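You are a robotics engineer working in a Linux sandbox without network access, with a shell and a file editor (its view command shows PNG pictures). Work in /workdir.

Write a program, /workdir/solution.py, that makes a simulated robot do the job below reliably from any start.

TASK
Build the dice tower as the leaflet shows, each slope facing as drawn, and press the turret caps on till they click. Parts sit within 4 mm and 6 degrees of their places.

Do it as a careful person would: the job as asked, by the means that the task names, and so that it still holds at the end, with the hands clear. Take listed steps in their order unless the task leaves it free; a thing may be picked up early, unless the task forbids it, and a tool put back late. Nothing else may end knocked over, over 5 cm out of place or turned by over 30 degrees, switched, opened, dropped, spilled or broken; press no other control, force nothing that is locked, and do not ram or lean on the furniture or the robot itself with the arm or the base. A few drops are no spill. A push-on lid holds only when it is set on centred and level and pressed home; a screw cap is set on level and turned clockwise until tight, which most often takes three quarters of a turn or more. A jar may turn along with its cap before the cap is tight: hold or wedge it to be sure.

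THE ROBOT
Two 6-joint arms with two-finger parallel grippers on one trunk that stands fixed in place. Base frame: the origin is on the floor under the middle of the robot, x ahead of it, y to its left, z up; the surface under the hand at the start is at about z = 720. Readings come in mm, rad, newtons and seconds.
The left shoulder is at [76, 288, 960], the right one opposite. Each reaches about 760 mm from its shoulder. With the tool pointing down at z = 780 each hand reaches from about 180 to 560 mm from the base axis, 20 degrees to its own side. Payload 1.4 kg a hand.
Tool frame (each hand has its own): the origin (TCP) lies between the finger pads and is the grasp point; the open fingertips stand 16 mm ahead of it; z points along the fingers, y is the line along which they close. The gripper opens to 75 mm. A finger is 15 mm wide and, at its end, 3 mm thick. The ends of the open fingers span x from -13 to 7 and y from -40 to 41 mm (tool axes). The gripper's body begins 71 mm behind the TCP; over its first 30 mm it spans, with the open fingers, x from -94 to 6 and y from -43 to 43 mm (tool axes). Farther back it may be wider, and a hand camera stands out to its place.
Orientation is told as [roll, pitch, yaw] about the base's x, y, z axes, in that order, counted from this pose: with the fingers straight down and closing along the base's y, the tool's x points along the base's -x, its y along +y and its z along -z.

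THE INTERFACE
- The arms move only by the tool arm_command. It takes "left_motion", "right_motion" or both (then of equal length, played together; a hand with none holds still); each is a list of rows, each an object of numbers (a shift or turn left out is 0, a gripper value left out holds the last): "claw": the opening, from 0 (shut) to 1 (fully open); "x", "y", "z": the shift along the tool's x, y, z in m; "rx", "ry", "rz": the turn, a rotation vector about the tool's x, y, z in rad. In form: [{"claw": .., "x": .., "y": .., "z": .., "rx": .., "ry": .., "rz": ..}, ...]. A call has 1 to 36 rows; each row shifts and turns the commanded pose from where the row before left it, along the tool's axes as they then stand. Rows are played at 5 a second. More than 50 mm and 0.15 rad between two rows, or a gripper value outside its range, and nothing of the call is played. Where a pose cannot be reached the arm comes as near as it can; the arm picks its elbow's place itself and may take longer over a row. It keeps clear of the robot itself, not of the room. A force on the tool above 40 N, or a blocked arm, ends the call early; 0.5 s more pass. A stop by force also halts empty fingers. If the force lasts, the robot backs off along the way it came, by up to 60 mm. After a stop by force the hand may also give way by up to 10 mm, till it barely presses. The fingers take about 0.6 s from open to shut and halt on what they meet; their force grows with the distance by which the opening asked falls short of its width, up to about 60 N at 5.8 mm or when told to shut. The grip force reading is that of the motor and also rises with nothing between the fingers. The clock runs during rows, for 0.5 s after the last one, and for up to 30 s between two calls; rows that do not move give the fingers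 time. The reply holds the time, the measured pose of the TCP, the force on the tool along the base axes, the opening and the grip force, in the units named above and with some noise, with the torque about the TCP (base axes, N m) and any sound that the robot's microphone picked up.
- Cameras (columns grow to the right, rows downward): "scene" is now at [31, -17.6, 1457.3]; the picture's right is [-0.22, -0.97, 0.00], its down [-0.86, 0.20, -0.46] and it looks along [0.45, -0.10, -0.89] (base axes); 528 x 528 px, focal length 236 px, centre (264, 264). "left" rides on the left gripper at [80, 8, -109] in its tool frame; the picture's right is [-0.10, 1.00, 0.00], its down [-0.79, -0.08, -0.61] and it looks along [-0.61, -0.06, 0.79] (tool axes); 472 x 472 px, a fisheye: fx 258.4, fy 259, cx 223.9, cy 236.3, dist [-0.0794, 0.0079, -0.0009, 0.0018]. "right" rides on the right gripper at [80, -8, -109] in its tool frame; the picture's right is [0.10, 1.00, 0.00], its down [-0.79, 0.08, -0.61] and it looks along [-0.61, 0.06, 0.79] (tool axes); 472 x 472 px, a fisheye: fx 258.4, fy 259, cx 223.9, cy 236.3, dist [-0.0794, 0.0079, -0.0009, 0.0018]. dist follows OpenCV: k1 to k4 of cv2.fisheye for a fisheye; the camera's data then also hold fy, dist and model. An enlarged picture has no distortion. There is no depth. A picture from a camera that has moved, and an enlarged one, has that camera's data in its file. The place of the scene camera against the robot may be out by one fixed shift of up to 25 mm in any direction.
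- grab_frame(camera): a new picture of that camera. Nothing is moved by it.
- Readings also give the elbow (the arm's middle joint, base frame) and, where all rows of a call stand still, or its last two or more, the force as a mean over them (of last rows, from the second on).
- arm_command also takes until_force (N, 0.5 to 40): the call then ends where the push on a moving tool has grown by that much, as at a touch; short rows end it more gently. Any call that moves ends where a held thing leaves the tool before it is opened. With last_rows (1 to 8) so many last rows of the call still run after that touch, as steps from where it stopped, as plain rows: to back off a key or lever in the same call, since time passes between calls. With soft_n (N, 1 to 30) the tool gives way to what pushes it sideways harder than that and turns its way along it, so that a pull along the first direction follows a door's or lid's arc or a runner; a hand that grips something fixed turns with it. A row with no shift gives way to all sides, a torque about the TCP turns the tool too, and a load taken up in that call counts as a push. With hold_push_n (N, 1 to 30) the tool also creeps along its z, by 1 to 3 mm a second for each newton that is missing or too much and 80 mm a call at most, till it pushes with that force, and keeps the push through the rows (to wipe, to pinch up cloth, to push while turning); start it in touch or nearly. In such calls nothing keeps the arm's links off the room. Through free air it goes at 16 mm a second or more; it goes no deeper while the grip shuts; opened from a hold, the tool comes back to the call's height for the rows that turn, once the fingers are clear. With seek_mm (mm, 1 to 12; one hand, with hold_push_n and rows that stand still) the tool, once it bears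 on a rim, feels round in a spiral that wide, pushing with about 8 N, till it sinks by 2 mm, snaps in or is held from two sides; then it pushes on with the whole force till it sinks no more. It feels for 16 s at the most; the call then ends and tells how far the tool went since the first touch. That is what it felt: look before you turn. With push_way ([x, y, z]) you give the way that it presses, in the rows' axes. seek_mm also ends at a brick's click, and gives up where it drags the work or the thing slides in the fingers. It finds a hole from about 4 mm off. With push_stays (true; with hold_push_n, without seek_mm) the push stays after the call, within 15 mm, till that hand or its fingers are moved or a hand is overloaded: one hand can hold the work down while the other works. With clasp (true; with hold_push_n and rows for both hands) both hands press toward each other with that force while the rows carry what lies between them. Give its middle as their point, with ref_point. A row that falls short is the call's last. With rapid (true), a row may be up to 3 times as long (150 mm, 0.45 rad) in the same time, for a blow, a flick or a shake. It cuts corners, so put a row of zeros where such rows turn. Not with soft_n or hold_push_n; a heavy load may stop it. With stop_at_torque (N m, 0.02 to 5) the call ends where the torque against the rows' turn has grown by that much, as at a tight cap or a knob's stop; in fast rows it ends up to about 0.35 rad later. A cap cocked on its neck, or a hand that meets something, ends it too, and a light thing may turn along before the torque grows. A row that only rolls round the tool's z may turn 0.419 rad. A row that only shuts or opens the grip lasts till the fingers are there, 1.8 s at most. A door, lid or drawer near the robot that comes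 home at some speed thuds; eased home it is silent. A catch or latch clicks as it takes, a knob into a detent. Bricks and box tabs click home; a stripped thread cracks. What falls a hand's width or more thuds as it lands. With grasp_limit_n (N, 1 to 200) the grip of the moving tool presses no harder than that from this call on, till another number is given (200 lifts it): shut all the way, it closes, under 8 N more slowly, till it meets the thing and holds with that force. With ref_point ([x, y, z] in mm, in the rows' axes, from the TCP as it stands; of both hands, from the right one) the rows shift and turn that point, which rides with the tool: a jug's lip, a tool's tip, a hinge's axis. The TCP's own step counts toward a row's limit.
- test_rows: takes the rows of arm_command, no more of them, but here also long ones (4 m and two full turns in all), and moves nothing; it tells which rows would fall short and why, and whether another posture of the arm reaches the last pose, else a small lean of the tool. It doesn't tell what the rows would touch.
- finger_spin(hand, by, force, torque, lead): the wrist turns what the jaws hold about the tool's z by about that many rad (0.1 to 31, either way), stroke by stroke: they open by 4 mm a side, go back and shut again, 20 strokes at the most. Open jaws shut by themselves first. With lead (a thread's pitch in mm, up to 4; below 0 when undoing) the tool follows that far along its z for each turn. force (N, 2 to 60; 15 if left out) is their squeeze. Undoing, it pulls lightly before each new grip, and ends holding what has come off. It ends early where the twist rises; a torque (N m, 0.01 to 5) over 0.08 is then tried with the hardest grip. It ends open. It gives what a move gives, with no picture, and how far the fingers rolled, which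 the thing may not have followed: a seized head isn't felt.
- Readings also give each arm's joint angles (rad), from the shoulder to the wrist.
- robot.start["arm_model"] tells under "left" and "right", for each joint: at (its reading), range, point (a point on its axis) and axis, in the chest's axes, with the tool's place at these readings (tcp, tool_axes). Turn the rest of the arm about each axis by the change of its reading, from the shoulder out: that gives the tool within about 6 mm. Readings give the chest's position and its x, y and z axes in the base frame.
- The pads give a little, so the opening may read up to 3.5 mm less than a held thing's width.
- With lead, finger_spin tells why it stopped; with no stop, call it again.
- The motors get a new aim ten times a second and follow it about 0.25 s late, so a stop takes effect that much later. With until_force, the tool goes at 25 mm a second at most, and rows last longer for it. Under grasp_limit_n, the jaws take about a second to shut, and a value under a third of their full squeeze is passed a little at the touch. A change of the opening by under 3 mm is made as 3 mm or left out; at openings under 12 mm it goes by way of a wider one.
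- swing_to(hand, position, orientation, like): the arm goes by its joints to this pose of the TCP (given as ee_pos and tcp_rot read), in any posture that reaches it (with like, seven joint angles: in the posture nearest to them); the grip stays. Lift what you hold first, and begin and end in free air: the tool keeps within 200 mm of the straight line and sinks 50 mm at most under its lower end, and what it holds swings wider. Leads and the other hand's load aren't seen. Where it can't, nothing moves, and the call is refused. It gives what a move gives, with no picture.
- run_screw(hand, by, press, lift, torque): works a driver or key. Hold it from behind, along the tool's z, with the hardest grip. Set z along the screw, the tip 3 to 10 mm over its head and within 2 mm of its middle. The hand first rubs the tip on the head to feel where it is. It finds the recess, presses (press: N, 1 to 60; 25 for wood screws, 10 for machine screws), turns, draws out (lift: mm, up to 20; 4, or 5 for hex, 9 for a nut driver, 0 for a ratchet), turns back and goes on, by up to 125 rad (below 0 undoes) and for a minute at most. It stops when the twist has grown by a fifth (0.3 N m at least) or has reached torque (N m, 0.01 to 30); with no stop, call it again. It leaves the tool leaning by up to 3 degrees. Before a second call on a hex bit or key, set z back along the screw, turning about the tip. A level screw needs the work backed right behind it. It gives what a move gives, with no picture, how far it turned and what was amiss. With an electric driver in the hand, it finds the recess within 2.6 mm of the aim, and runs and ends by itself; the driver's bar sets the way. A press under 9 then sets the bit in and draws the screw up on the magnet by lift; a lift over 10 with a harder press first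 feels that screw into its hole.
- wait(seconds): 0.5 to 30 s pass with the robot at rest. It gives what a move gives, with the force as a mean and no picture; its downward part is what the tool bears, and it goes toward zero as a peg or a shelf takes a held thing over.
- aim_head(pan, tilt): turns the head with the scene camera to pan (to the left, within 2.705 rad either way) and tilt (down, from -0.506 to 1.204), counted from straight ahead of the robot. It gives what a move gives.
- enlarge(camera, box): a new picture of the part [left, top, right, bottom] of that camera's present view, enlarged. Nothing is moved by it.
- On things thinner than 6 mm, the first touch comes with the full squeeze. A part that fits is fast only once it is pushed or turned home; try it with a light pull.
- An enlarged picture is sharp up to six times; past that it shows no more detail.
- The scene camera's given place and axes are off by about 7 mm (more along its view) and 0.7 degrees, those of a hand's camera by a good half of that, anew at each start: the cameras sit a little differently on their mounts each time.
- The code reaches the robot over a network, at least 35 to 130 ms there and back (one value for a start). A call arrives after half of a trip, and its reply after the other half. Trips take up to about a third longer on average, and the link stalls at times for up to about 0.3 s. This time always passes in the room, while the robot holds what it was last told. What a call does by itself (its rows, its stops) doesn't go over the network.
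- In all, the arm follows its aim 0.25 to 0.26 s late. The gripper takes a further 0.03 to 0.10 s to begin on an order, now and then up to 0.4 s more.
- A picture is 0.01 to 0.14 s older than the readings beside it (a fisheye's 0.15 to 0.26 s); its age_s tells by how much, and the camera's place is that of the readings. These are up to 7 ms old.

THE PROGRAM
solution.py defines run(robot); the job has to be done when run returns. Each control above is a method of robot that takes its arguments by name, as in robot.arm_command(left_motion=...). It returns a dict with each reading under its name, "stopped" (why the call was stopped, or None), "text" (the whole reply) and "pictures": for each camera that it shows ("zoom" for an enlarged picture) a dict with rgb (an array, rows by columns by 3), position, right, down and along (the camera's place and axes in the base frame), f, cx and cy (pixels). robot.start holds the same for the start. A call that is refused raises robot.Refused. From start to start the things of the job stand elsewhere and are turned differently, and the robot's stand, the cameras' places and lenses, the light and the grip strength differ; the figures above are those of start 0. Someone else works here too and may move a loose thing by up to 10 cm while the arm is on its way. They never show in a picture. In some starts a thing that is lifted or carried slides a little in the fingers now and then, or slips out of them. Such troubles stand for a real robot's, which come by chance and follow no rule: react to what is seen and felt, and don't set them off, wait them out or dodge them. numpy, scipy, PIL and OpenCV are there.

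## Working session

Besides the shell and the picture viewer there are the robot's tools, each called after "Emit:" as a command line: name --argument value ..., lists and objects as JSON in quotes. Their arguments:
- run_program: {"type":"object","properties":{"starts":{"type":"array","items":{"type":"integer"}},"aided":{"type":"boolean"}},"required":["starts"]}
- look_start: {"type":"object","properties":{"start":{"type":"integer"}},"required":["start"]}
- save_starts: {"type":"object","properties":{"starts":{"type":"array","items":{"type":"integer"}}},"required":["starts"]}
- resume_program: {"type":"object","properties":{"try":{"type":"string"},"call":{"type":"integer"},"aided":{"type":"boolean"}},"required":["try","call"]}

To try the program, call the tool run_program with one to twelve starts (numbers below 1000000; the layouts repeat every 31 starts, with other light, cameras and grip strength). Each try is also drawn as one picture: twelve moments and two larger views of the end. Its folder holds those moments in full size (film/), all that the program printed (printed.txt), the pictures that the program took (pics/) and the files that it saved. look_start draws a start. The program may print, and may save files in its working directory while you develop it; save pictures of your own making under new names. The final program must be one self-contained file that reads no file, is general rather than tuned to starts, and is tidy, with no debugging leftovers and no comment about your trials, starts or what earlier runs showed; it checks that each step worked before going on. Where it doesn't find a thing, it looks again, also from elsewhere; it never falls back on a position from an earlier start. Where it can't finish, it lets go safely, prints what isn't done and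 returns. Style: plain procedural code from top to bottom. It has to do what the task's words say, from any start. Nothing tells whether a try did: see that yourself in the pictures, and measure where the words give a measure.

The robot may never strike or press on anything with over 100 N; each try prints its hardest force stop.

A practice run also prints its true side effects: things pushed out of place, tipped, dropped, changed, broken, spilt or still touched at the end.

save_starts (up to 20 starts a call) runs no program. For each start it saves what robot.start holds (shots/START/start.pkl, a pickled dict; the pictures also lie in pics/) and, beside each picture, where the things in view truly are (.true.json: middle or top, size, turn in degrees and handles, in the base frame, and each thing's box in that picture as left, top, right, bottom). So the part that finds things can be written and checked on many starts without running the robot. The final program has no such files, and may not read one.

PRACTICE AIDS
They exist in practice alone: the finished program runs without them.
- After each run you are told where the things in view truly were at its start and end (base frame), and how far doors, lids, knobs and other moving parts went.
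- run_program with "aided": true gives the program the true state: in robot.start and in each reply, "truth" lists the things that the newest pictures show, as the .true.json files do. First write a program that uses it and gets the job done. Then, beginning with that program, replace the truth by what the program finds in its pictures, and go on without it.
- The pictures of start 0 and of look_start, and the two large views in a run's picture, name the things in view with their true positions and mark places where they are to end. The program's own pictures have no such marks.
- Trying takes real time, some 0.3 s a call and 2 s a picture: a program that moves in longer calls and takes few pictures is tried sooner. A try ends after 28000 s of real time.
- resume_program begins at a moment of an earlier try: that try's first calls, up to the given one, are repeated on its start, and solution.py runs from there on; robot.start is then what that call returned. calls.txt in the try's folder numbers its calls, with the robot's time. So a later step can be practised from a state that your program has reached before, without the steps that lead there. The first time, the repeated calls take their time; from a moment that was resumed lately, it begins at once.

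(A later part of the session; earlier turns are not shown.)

View /workdir/v/a.png

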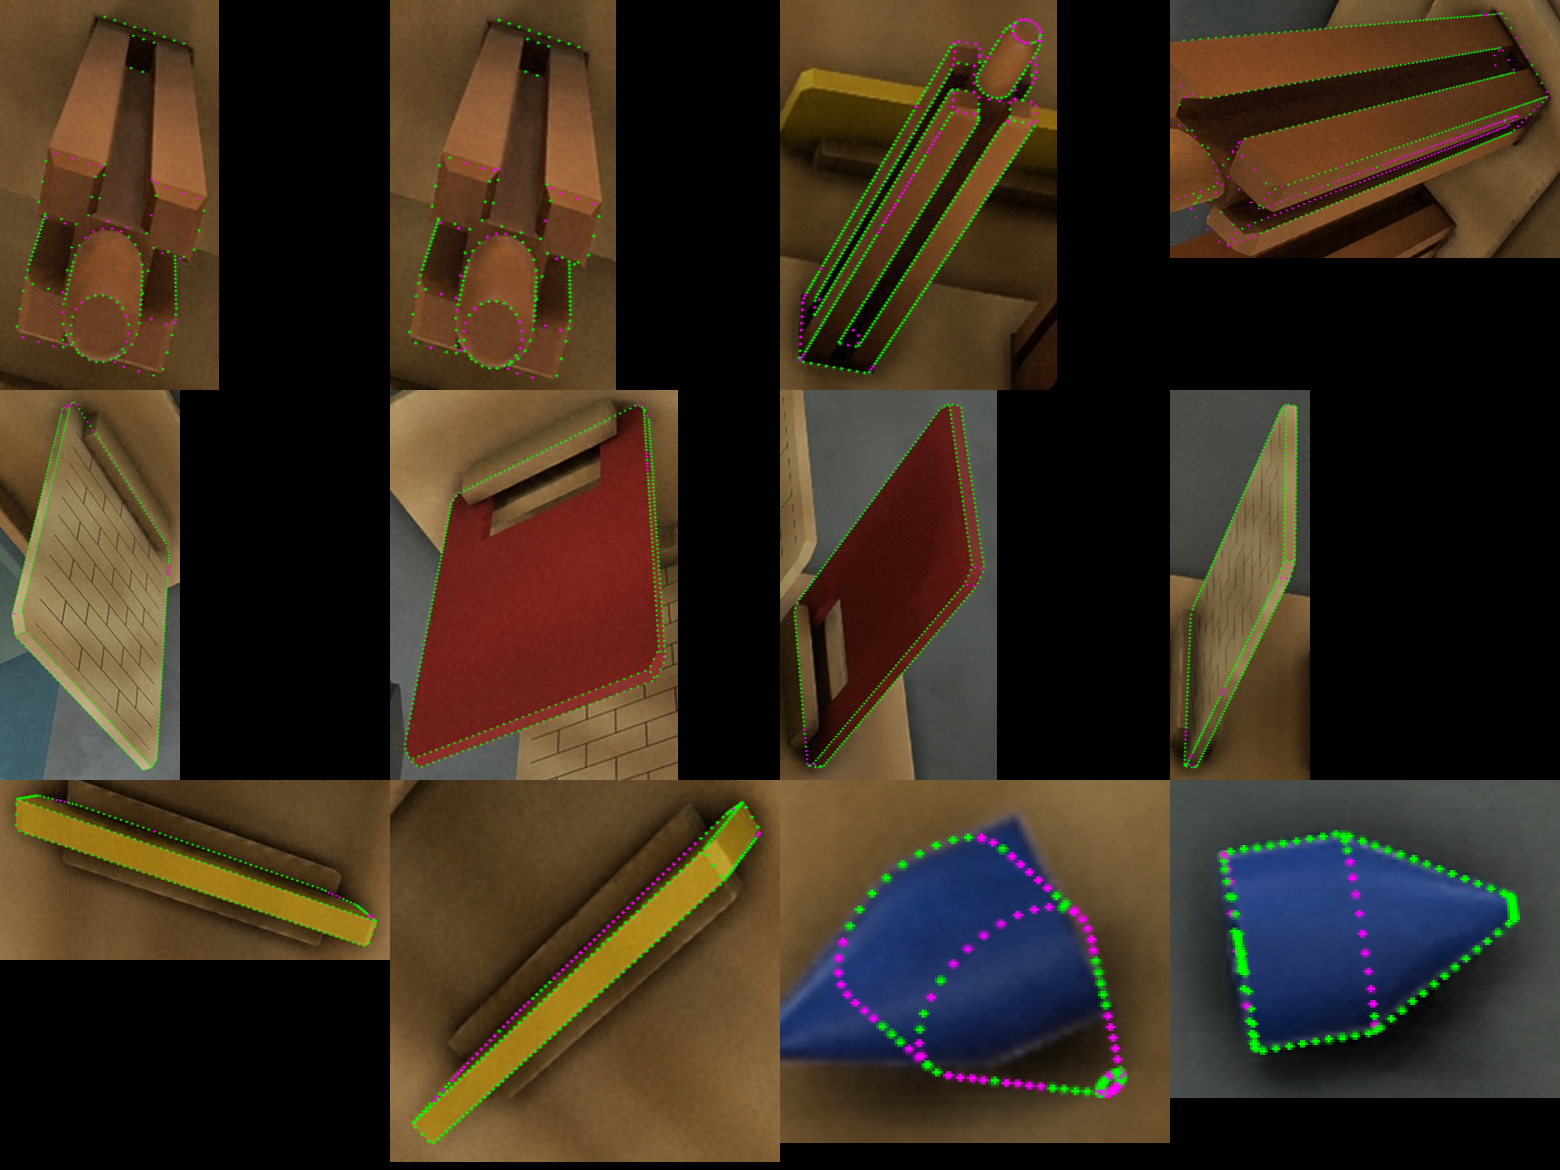

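```bash
cd /workdir; ls; ls dev tools runs; wc -l dev/*.py; ls /tmp/m*.py
```

```text
dev
pics
runs
shots
solution.py
start0
tools
v
dev:
__pycache__
ex.py
kin.py
vis.py

runs:
002_start1
003_start0
004_start11
005_start11
006_start11
006_start2
006_start8
007_start11
008_start3
008_start4
008_start6
009_start11

tools:
lg.py
meas.py
mont.py
   55 dev/ex.py
   41 dev/kin.py
  210 dev/vis.py
  306 total
/tmp/m1.py
/tmp/m2.py
/tmp/m3.py
/tmp/m4.py
/tmp/m5.py
/tmp/m6.py
```

```bash
cd /workdir; cat dev/kin.py dev/ex.py
```

```text
import numpy as np
from scipy.spatial.transform import Rotation
SIDE={'left':1.0,'right':-1.0}
def rx(a): c,s=np.cos(a),np.sin(a); return np.array([[1,0,0],[0,c,-s],[0,s,c]])
def ry(a): c,s=np.cos(a),np.sin(a); return np.array([[c,0,s],[0,1,0],[-s,0,c]])
def rz(a): c,s=np.cos(a),np.sin(a); return np.array([[c,-s,0],[s,c,0],[0,0,1]])
DOWN=np.diag([-1.,1,-1])
def pose(R=np.eye(3),p=(0,0,0)):
    T=np.eye(4); T[:3,:3]=R; T[:3,3]=p; return T
def inv(T): return pose(T[:3,:3].T,-T[:3,:3].T@T[:3,3])
def rotvec(R): return Rotation.from_matrix(R).as_rotvec()
def rot(v): return Rotation.from_rotvec(v).as_matrix()
def read_pose(r,h):
    a,b,c=r[h+'_tcp_rot']; return pose(rz(c)@ry(b)@rx(a)@DOWN,r[h+'_ee_pos'])
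def read_q(r,h):
    q=r[h+'_joint angles']; s=SIDE[h]
    return np.array([-s*q[0],q[1],q[3],q[4],-s*(q[5]-np.pi/2),-s*q[6]])
G=dict(a=20.,u=264.,fx=-60.,fz=245.,w=74.,tx=44.,tz=166.3)
def fk(h,q,G=G,full=False):
    R=rz(q[0]); p=np.array([60,300*SIDE[h],960.]); P=[p]; A=[np.array([0,0,1.])]
    p=p+R@[G['a'],0,0]; P.append(p); A.append(R[:,1])
    R=R@ry(q[1]); p=p+R@[0,0,G['u']]; P.append(p); A.append(R[:,1])
    R=R@ry(q[2]); p=p+R@[G['fx'],0,G['fz']]; P.append(p); A.append(R[:,1])
    R=R@ry(q[3]); p=p+R@[0,0,G['w']]; P.append(p); A.append(R[:,0])
    R=R@rx(q[4]); P.append(p); A.append(R[:,2])
    R=R@rz(q[5]); p=p+R@[G['tx'],0,G['tz']]
    return (pose(R,p),np.array(P),np.array(A)) if full else pose(R,p)
def jac(h,q):
    T,P,A=fk(h,q,full=True)
    return np.vstack([np.cross(A,T[:3,3]-P).T,A.T])
def ik(h,T,G=G):
    R=T[:3,:3]; w=T[:3,3]-R@[G['tx'],0,G['tz']]-[60,300*SIDE[h],960.]
    az=np.arctan2(w[1],w[0]); L=rz(-az)@R
    b=-np.arcsin(np.clip(L[1,2],-1,1)); th=np.arctan2(L[0,2],L[2,2])%(2*np.pi)
    M=(ry(th)@rx(b)).T@L; c=np.arctan2(M[1,0],M[0,0])
    x=np.hypot(w[0],w[1])-G['a']-G['w']*np.sin(th); z=w[2]-G['w']*np.cos(th)
    f=np.hypot(G['fx'],G['fz']); u=G['u']
    k=(x*x+z*z-u*u-f*f)/(2*u*f)
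    if abs(k)>1: return None
    e=np.arccos(k); q2=np.arctan2(x,z)-np.arctan2(f*np.sin(e),u+f*np.cos(e)); q3=e-np.arctan2(G['fx'],G['fz'])
    return np.array([az,q2,q3,th-q2-q3,b,c])
import numpy as np, pickle, time
from kin import *
class S: pass
LOG=[]
def begin(robot):
    S.robot=robot; S.r=robot.start; S.cmd={h:read_pose(robot.start,h) for h in SIDE}; S.n=0; S.t0=time.time(); LOG.clear()
def call(name,tag=None,**kw):
    r=getattr(S.robot,name)(**kw); S.n+=1
    if 'time' in r: S.r=r
    LOG.append(dict(n=S.n,name=name,tag=tag,kw=kw,r=r,last={k:v for k,v in S.r.items() if k not in('pictures','text','arm_model')},cmd={h:S.cmd[h].copy() for h in SIDE},wall=time.time()-S.t0))
    return r
def save(): pickle.dump(LOG,open('log.pkl','wb'))
def rows_of(T0,Ts):
    rows=[]
    for T in Ts:
        D=inv(T0)@T; v=rotvec(D[:3,:3]); p=D[:3,3]/1000
        rows.append(dict(x=p[0],y=p[1],z=p[2],rx=v[0],ry=v[1],rz=v[2])); T0=T
    return [{k:float(v) for k,v in r.items()} for r in rows]
def line(T0,T1,step=40,turn=0.13,n=None):
    v=rotvec(T0[:3,:3].T@T1[:3,:3]); d=T1[:3,3]-T0[:3,3]
    n=n or max(1,int(np.ceil(max(np.linalg.norm(d)/step,np.linalg.norm(v)/turn))))
    return [pose(T0[:3,:3]@rot(v*k/n),T0[:3,3]+d*k/n) for k in range(1,n+1)]
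def play(paths,claw=None,tag=None,**kw):
    n=max(len(p) for p in paths.values()); m={}
    for h,p in paths.items():
        p=list(p)+[p[-1]]*(n-len(p)); m[h+'_motion']=rows_of(S.cmd[h],p); S.cmd[h]=p[-1]
        if claw is not None: m[h+'_motion'][0]['claw']=claw
    return call('arm_command',tag,**m,**kw)
def goto(h,T,hold=0,step=40,**kw): return play({h:line(S.cmd[h],T,step)+[T]*hold},**kw)
def tool(p,yaw=0,pitch=0,roll=0): return pose(rz(yaw)@ry(-pitch)@DOWN@rz(roll),p)
def swing(h,T,tag=None):
    e=Rotation.from_matrix(T[:3,:3]@DOWN).as_euler('xyz'); S.cmd[h]=T
    return call('swing_to',tag,hand=h,position=[float(x) for x in T[:3,3]],orientation=[float(x) for x in e])
def thing(name,k=0): return [t for t in S.robot.start['truth'] if t['name']==name][k]
def cam_pose(c): return pose(np.array([c['right'],c['down'],c['along']]).T,c['position'])
def project(c,X):
    X=np.asarray(X,float); x,y,z=X[...,0],X[...,1],X[...,2]
    if c.get('model')=='fisheye':
        r=np.hypot(x,y)+1e-9; t=np.arctan2(r,z); k=c['dist']; t2=t*t
        s=t*(1+t2*(k[0]+t2*(k[1]+t2*(k[2]+t2*k[3]))))/r
        return np.stack([c['cx']+c['f']*x*s,c['cy']+c['fy']*y*s],-1)
    return np.stack([c['cx']+c['f']*x/z,c['cy']+c['f']*y/z],-1)
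def apply(T,P): return np.asarray(P,float)@T[:3,:3].T+T[:3,3]
def cam_now(cam):
    c=S.robot.start['pictures'][cam]
    if cam=='scene': return cam_pose(c)
    return read_pose(S.r,cam)@inv(read_pose(S.robot.start,cam))@cam_pose(c)
def zoom(cam,P,rad,tag=None):
    c=S.robot.start['pictures'][cam]; X=apply(inv(cam_now(cam)),P); u=project(c,X); h=c['f']*rad/np.linalg.norm(X); W=c['rgb'].shape[0]
    h=min(h,W/2); u=np.clip(u,h,W-h)
    return call('enlarge',tag,camera=cam,box=[int(u[0]-h),int(u[1]-h),int(u[0]-h)+int(2*h),int(u[1]-h)+int(2*h)])
def grab(cam,tag=None): return call('grab_frame',tag,camera=cam)
def ok(h,T):
    q=ik(h,T)
    return q is not None and q[2]>0.3 and abs(q[3])<1.5 and abs(q[4])<1.5 and abs(q[5])<2.0
```

```bash
cd /workdir; cat dev/vis.py
```

```text
import cv2, numpy as np
from types import SimpleNamespace
from scipy.spatial import ConvexHull
from kin import *
def apply(T,P): return np.asarray(P,float)@T[:3,:3].T+T[:3,3]
def unit(v): return v/(np.linalg.norm(v,axis=-1,keepdims=True)+1e-12)

def solid(points, edges=True):
    """A convex piece: its face planes and its edges with the normals on both sides."""
    points=np.array(points,float); hull=ConvexHull(points)
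    lines=[]
    for i,(tri,near) in enumerate(zip(hull.simplices,hull.neighbors)):
        for k,j in enumerate(near):
            a,b=hull.equations[i,:3],hull.equations[j,:3]
            if edges and j>i and a@b<0.9999:
                lines.append((points[tri[k-1]],points[tri[k-2]],a,b))
    planes=hull.equations[np.unique(hull.equations.round(4)+0.0,axis=0,return_index=True)[1]]
    return SimpleNamespace(planes=planes,points=points,lines=lines)
def box(x,y,z,edges=True): return solid([(a,b,c) for a in x for b in y for c in z],edges)
def turned(x,y,profile,n=24):
    a=np.arange(n)*2*np.pi/n
    return solid([(x+r*np.cos(t),y+r*np.sin(t),z) for r,z in profile for t in a])
def outline(points,normal=(0,0,1)):
    p=np.array(points,float); n=np.array(normal,float)
    return SimpleNamespace(planes=None,points=p,lines=[(a,b,n,n) for a,b in zip(p,np.roll(p,-1,0))])
def square(x,y,z,h,k=None):
    k=h if k is None else k
    return outline([(x-h,y-k,z),(x+h,y-k,z),(x+h,y+k,z),(x-h,y+k,z)])
def circle(x,y,z,r,normal=(0,0,1)):
    a=np.arange(16)*np.pi/8; r=r*1.02
    return outline([(x+r*np.cos(t),y+r*np.sin(t),z) for t in a],normal)
def inside(solids,P,margin=0.0):
    hit=np.zeros(len(P),bool)
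    for s in solids: hit|=(P@s.planes[:,:3].T+s.planes[:,3]).max(1)<margin
    return hit
def shape(pieces,step=3.0,keep=None):
    rows=[]
    for piece in pieces:
        for a,b,na,nb in piece.lines:
            n=max(1,round(np.linalg.norm(b-a)/step))
            rows+=[np.r_[a+(b-a)*(k+.5)/n,unit(b-a),na,nb] for k in range(n)]
    E=np.array(rows).reshape(-1,12); solids=[p for p in pieces if p.planes is not None]
    P,A,B=E[:,:3],E[:,6:9],E[:,9:]
    bend=(A*B).sum(1)
    if keep is None:
        filled=sum(inside(solids,P+0.1*(i*A+j*B)).astype(int) for i,j in((1,1),(1,-1),(-1,1)))
        keep=(bend>0.9999)|((filled!=1)&(filled!=3))|((bend>0.3)&~inside(solids,P+0.1*(A+B)))
    E=E[keep]; bend=bend[keep]
    return SimpleNamespace(P=E[:,:3],along=E[:,3:6],A=E[:,6:9],B=E[:,9:],round=(bend>0.955)&(bend<0.9999),solids=solids,keep=keep,
                           points=np.vstack([p.points for p in pieces]))
def blocked(solids,eye,P):
    """Which of the points are hidden from the eye."""
    hit=np.zeros(len(P),bool); ray=eye-P; length=np.linalg.norm(ray,axis=1); ray=ray/length[:,None]
    for s in solids:
        mid=s.points.mean(0); to=mid-P; t=(to*ray).sum(1); radius=np.linalg.norm(s.points-mid,axis=1).max()
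        i=np.flatnonzero(~hit&((to*to).sum(1)-t*t<radius**2)&(t>-radius))
        if not len(i): continue
        gap=P[i]@s.planes[:,:3].T+s.planes[:,3]+0.15; rate=ray[i]@s.planes[:,:3].T
        t=-gap/np.where(np.abs(rate)<1e-9,1e-9,rate)
        enter=np.where(rate<=-1e-9,t,0).max(1); leave=np.where(rate>-1e-9,t,1e9).min(1)
        hit[i]=np.maximum(enter,0)<np.minimum(leave,length[i])
    return hit

def project(c,X):
    x,y,z=X[...,0],X[...,1],X[...,2]
    if c.get('model')=='fisheye':
        r=np.hypot(x,y)+1e-9; t=np.arctan2(r,z); k=c['dist']; t2=t*t
        s=t*(1+t2*(k[0]+t2*(k[1]+t2*(k[2]+t2*k[3]))))/r
        return np.stack([c['cx']+c['f']*x*s,c['cy']+c['fy']*y*s],-1)+OFF
    z=np.maximum(z,1e-3)
    return np.stack([c['cx']+c['f']*x/z,c['cy']+c['f']*y/z],-1)+OFF
OFF=-0.5
GAM=1.5
def cam_pose(c):
    u,_,v=np.linalg.svd(np.array([c['right'],c['down'],c['along']]).T); return pose(u@v,c['position'])
def link(T,shift=0.0,turn=0.0):
    """A pose with the doubt (mm, degrees; in its own axes) that a fit may use up."""
    return SimpleNamespace(T=T.copy(),doubt=np.r_[np.ones(3)*shift,np.radians(np.ones(3)*turn)])
def chain_pose(chain):
    T=np.eye(4)
    for l in chain: T=T@l.T
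    return T
def view(pic,chain):
    im=cv2.GaussianBlur(pic['rgb'].astype(np.float32)**GAM*255**(1-GAM),(0,0),0.7)
    return SimpleNamespace(pic=pic,chain=chain,im=im)
def in_picture(c,u,margin=4):
    n=c['rgb'].shape[0]; ok=(u>margin).all(-1)&(u<n-1-margin).all(-1)
    if c.get('model')=='fisheye': ok&=np.hypot(u[...,0]-c['cx'],u[...,1]-c['cy'])<255-margin
    return ok
def seen_edges(v,body,others):
    sh,chain=body; W=chain_pose(chain); C=chain_pose(v.chain); eye=apply(inv(W),C[:3,3])
    ray=unit(eye-sh.P); a=(ray*sh.A).sum(1); b=(ray*sh.B).sum(1)
    ok=np.where(sh.round,a*b<0,np.maximum(a,b)>0.02)&(np.abs((ray*sh.along).sum(1))<0.985)
    ok&=in_picture(v.pic,project(v.pic,apply(inv(C)@W,sh.P)))
    i=np.flatnonzero(ok)
    for sh2,chain2 in others:
        D=inv(chain_pose(chain2))@W
        i=i[~blocked(sh2.solids,apply(D,eye),apply(D,sh.P[i]))]
    return i
def trace(v,body,i):
    """Picture places and normals of edge points, and how the points' motion moves them along the normal."""
    sh,chain=body; D=inv(chain_pose(v.chain))@chain_pose(chain); X=apply(D,sh.P[i])
    u=project(v.pic,X); J=np.stack([project(v.pic,X+0.01*e)-u for e in np.eye(3)],-1)*100
    t=unit(np.einsum('nij,nj->ni',J,sh.along[i]@D[:3,:3].T)); n=np.c_[-t[:,1],t[:,0]]
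    return u,n,X,np.einsum('nij,ni->nj',J,n)
def contrast(v,u,n,reach):
    """The colour step across each edge at half-pixel offsets along its normal."""
    s=np.arange(-2*reach-1,2*reach+2)*0.5; t=np.c_[n[:,1],-n[:,0]]; sample=0
    for k in (-1.5,0,1.5):
        p=((u+k*t)[:,None]+n[:,None]*s[None,:,None]).astype(np.float32)
        sample=sample+cv2.remap(v.im,p[...,0],p[...,1],cv2.INTER_LINEAR,borderMode=cv2.BORDER_REPLICATE)
    level=sample.mean(1,keepdims=True)+60
    return np.linalg.norm((sample[:,2:]-sample[:,:-2])/level,axis=2)
def nearest_edge(v,u,n,reach):
    g=contrast(v,u,n,reach); s=(np.arange(g.shape[1])-2*reach)*0.5
    peak=(g[:,1:-1]>=g[:,:-2])&(g[:,1:-1]>g[:,2:])
    k=np.argmax(peak*np.sqrt(np.minimum(g[:,1:-1],0.25))*np.exp(-(s[1:-1]/reach)**2),axis=1)+1; r=np.arange(len(u))
    a,b,c=g[r,k-1],g[r,k],g[r,k+1]
    return s[k]+0.25*np.clip((a-c)/np.minimum(a-2*b+c,-1e-6),-1,1),np.where(peak[r,k-1],b,0)
def nudge(l,d): l.T=l.T@pose(rot(d[3:]),d[:3])
def fit(views,bodies,screens=(),reaches=(8,6,4,3,2,2)):
    links=[]
    for chain in [v.chain for v in views]+[c for _,c in bodies]:
        links+=[l for l in chain if l.doubt.any() and not any(l is m for m in links)]
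    at={id(l):6*k for k,l in enumerate(links)}; start=[l.T.copy() for l in links]
    prior=np.concatenate([1/np.maximum(l.doubt,1e-5)**2 for l in links])
    for step,reach in enumerate(reaches):
        if step in (0,len(reaches)//2):
            pairs=[(v,k,seen_edges(v,b,list(bodies)+list(screens))) for v in views for k,b in enumerate(bodies)]
        rows=[];miss=[];strong=[];owner=[]
        for v,k,i in pairs:
            if not len(i): continue
            u,n,X,g=trace(v,bodies[k],i); d,s=nearest_edge(v,u,n,reach)
            C=chain_pose(v.chain); X=apply(C,X); g=g@C[:3,:3].T; J=np.zeros((len(i),len(prior)))
            for sign,chain in ((1,bodies[k][1]),(-1,v.chain)):
                F=np.eye(4)
                for l in chain:
                    F=F@l.T
                    if id(l) in at:
                        gl=g@F[:3,:3]; J[:,at[id(l)]:at[id(l)]+6]+=sign*np.c_[gl,np.cross(apply(inv(F),X),gl)]
            rows.append(J);miss.append(d);strong.append(s);owner.append(np.full(len(i),k))
        if not rows: return np.zeros(len(bodies)),np.zeros(len(bodies))
        J,d,s,owner=np.vstack(rows),np.concatenate(miss),np.concatenate(strong),np.concatenate(owner)
        D=[inv(a)@l.T for a,l in zip(start,links)]; used=np.concatenate([np.r_[x[:3,3],rotvec(x[:3,:3])] for x in D])
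        x=np.zeros(len(prior))
        for scale in (0.6,0.35,0.25):
            w=np.clip((s-0.015)/0.08,0,1)/(1+((d-J@x)/(scale*reach))**2)**2
            x=np.linalg.solve(J.T@(J*w[:,None])+np.diag(prior),J.T@(w*d)-prior*used)
        for k,l in enumerate(links): nudge(l,x[6*k:6*k+6])
    good=(np.abs(d-J@x)<0.9)&(s>0.03); count=np.bincount(owner,minlength=len(bodies))
    fit.rms=np.sqrt((w*(d-J@x)**2).sum()/w.sum())
    return np.bincount(owner,good,len(bodies))/np.maximum(count,1),count

def edge_distances(v):
    """For each of eight directions, the distance of every pixel from an edge that runs that way."""
    if not hasattr(v,'far'):
        im=cv2.GaussianBlur(np.log(v.im+20),(0,0),0.7); gx,gy=cv2.Sobel(im,cv2.CV_32F,1,0)/8,cv2.Sobel(im,cv2.CV_32F,0,1)/8
        xx,xy,yy=(gx*gx).sum(2),(gx*gy).sum(2),(gy*gy).sum(2)
        way=0.5*np.arctan2(2*xy,xx-yy); size=np.sqrt(xx+yy)*1000
        edge=cv2.Canny((size*np.cos(way)).astype(np.int16),(size*np.sin(way)).astype(np.int16),25,45,L2gradient=True)>0
        rows,cols=np.nonzero(edge); way=way[rows,cols]; v.far=[]
        for k in range(8):
            near=np.cos(2*(way-k*np.pi/8))>0.8; free=np.ones(edge.shape,np.uint8); free[rows[near],cols[near]]=0
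            v.far.append(np.minimum(cv2.distanceTransform(free,cv2.DIST_L2,3)*4,255).astype(np.uint8))
        v.far=np.array(v.far)
    return v.far
def search(views,bodies,l,screens=(),count=3000,rounds=6):
    """Moves the link, within its doubt, to where the most model edges lie on picture edges."""
    rng=np.random.default_rng(0); U=[];M=[];K=[];owner=[]
    for n,v in enumerate(views):
        for b in bodies:
            sign,chain=(1,b[1]) if any(l is m for m in b[1]) else (-1,v.chain)
            if sign==1 and any(l is m for m in v.chain): continue
            F=chain_pose(chain[:[m is l for m in chain].index(True)+1]); i=seen_edges(v,b,list(bodies)+list(screens))
            if not len(i): continue
            u,normal,X,_=trace(v,b,i); D=inv(chain_pose(v.chain))@F; Y=apply(inv(D),X)
            moves=[np.broadcast_to(e,Y.shape) for e in np.eye(3)]+[np.cross(e,Y) for e in np.eye(3)]
            M.append(np.stack([project(v.pic,apply(D,Y+sign*1e-4*m))-u for m in moves],-1)*1e4)
            U.append(u); K.append(np.round(np.arctan2(normal[:,1],normal[:,0])*8/np.pi).astype(int)%8); owner.append(np.full(len(i),n))
    if not U: return 0.0
    U,M,K,owner=map(np.concatenate,(U,M,K,owner)); i=rng.permutation(len(U))[:220]; U,M,K,owner=U[i],(M[i]*l.doubt).astype(np.float32),K[i],owner[i]
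    def score(x,width):
        total=0
        for n,v in enumerate(views):
            far=edge_distances(v); i=owner==n
            if i.any():
                p=np.clip((M[i].reshape(-1,6)@x.T.astype(np.float32)).reshape(i.sum(),2,-1)+(U[i]+0.5)[:,:,None].astype(np.float32),0,far.shape[1]-1).astype(np.int32)
                worth=(1/(1+(np.arange(256)/4/width)**2)).astype(np.float32)
                total=total+worth[far[K[i,None],p[:,1],p[:,0]]].sum(0)
        return total/len(U)-0.004*(x*x).sum(1)
    gain=np.einsum('nij,nik->jk',M,M)/len(M); spread=np.sqrt(np.trace(gain))
    x=rng.normal(size=(count,6)); x[0]=0
    for width in np.geomspace(max(spread/5,2),1.2,rounds):
        s=score(x,width); best=x[np.argsort(-s)[:count//30]]
        jitter=np.linalg.cholesky(np.linalg.inv(gain/(0.6*width)**2+np.eye(6)*6))
        x=np.vstack([best,np.repeat(best,14,0)+rng.normal(size=(len(best)*14,6))@jitter.T])
    s=score(x,1.2); nudge(l,x[s.argmax()]*l.doubt)
    return s.max()

def draw(v,bodies,screens=(),scale=2,crop=None):
    im=cv2.resize(v.pic['rgb'][:,:,::-1],None,fx=scale,fy=scale,interpolation=cv2.INTER_CUBIC); U=[]
    for b in bodies:
        i=seen_edges(v,b,list(bodies)+list(screens))
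        if not len(i): continue
        u,n,_,_=trace(v,b,i); d,s=nearest_edge(v,u,n,2); U.append(u)
        for p,dd,ss in zip((u+.5)*scale-.5,d,s):
            cv2.circle(im,(int(round(p[0]*8)),int(round(p[1]*8))),8,(0,255,0) if abs(dd)<0.9 and ss>0.03 else (255,0,255),-1,cv2.LINE_AA,3)
    if crop and U:
        U=np.vstack(U)*scale; lo=np.maximum(U.min(0)-crop,0).astype(int); hi=(U.max(0)+crop).astype(int); im=im[lo[1]:hi[1],lo[0]:hi[0]]
    return im
```

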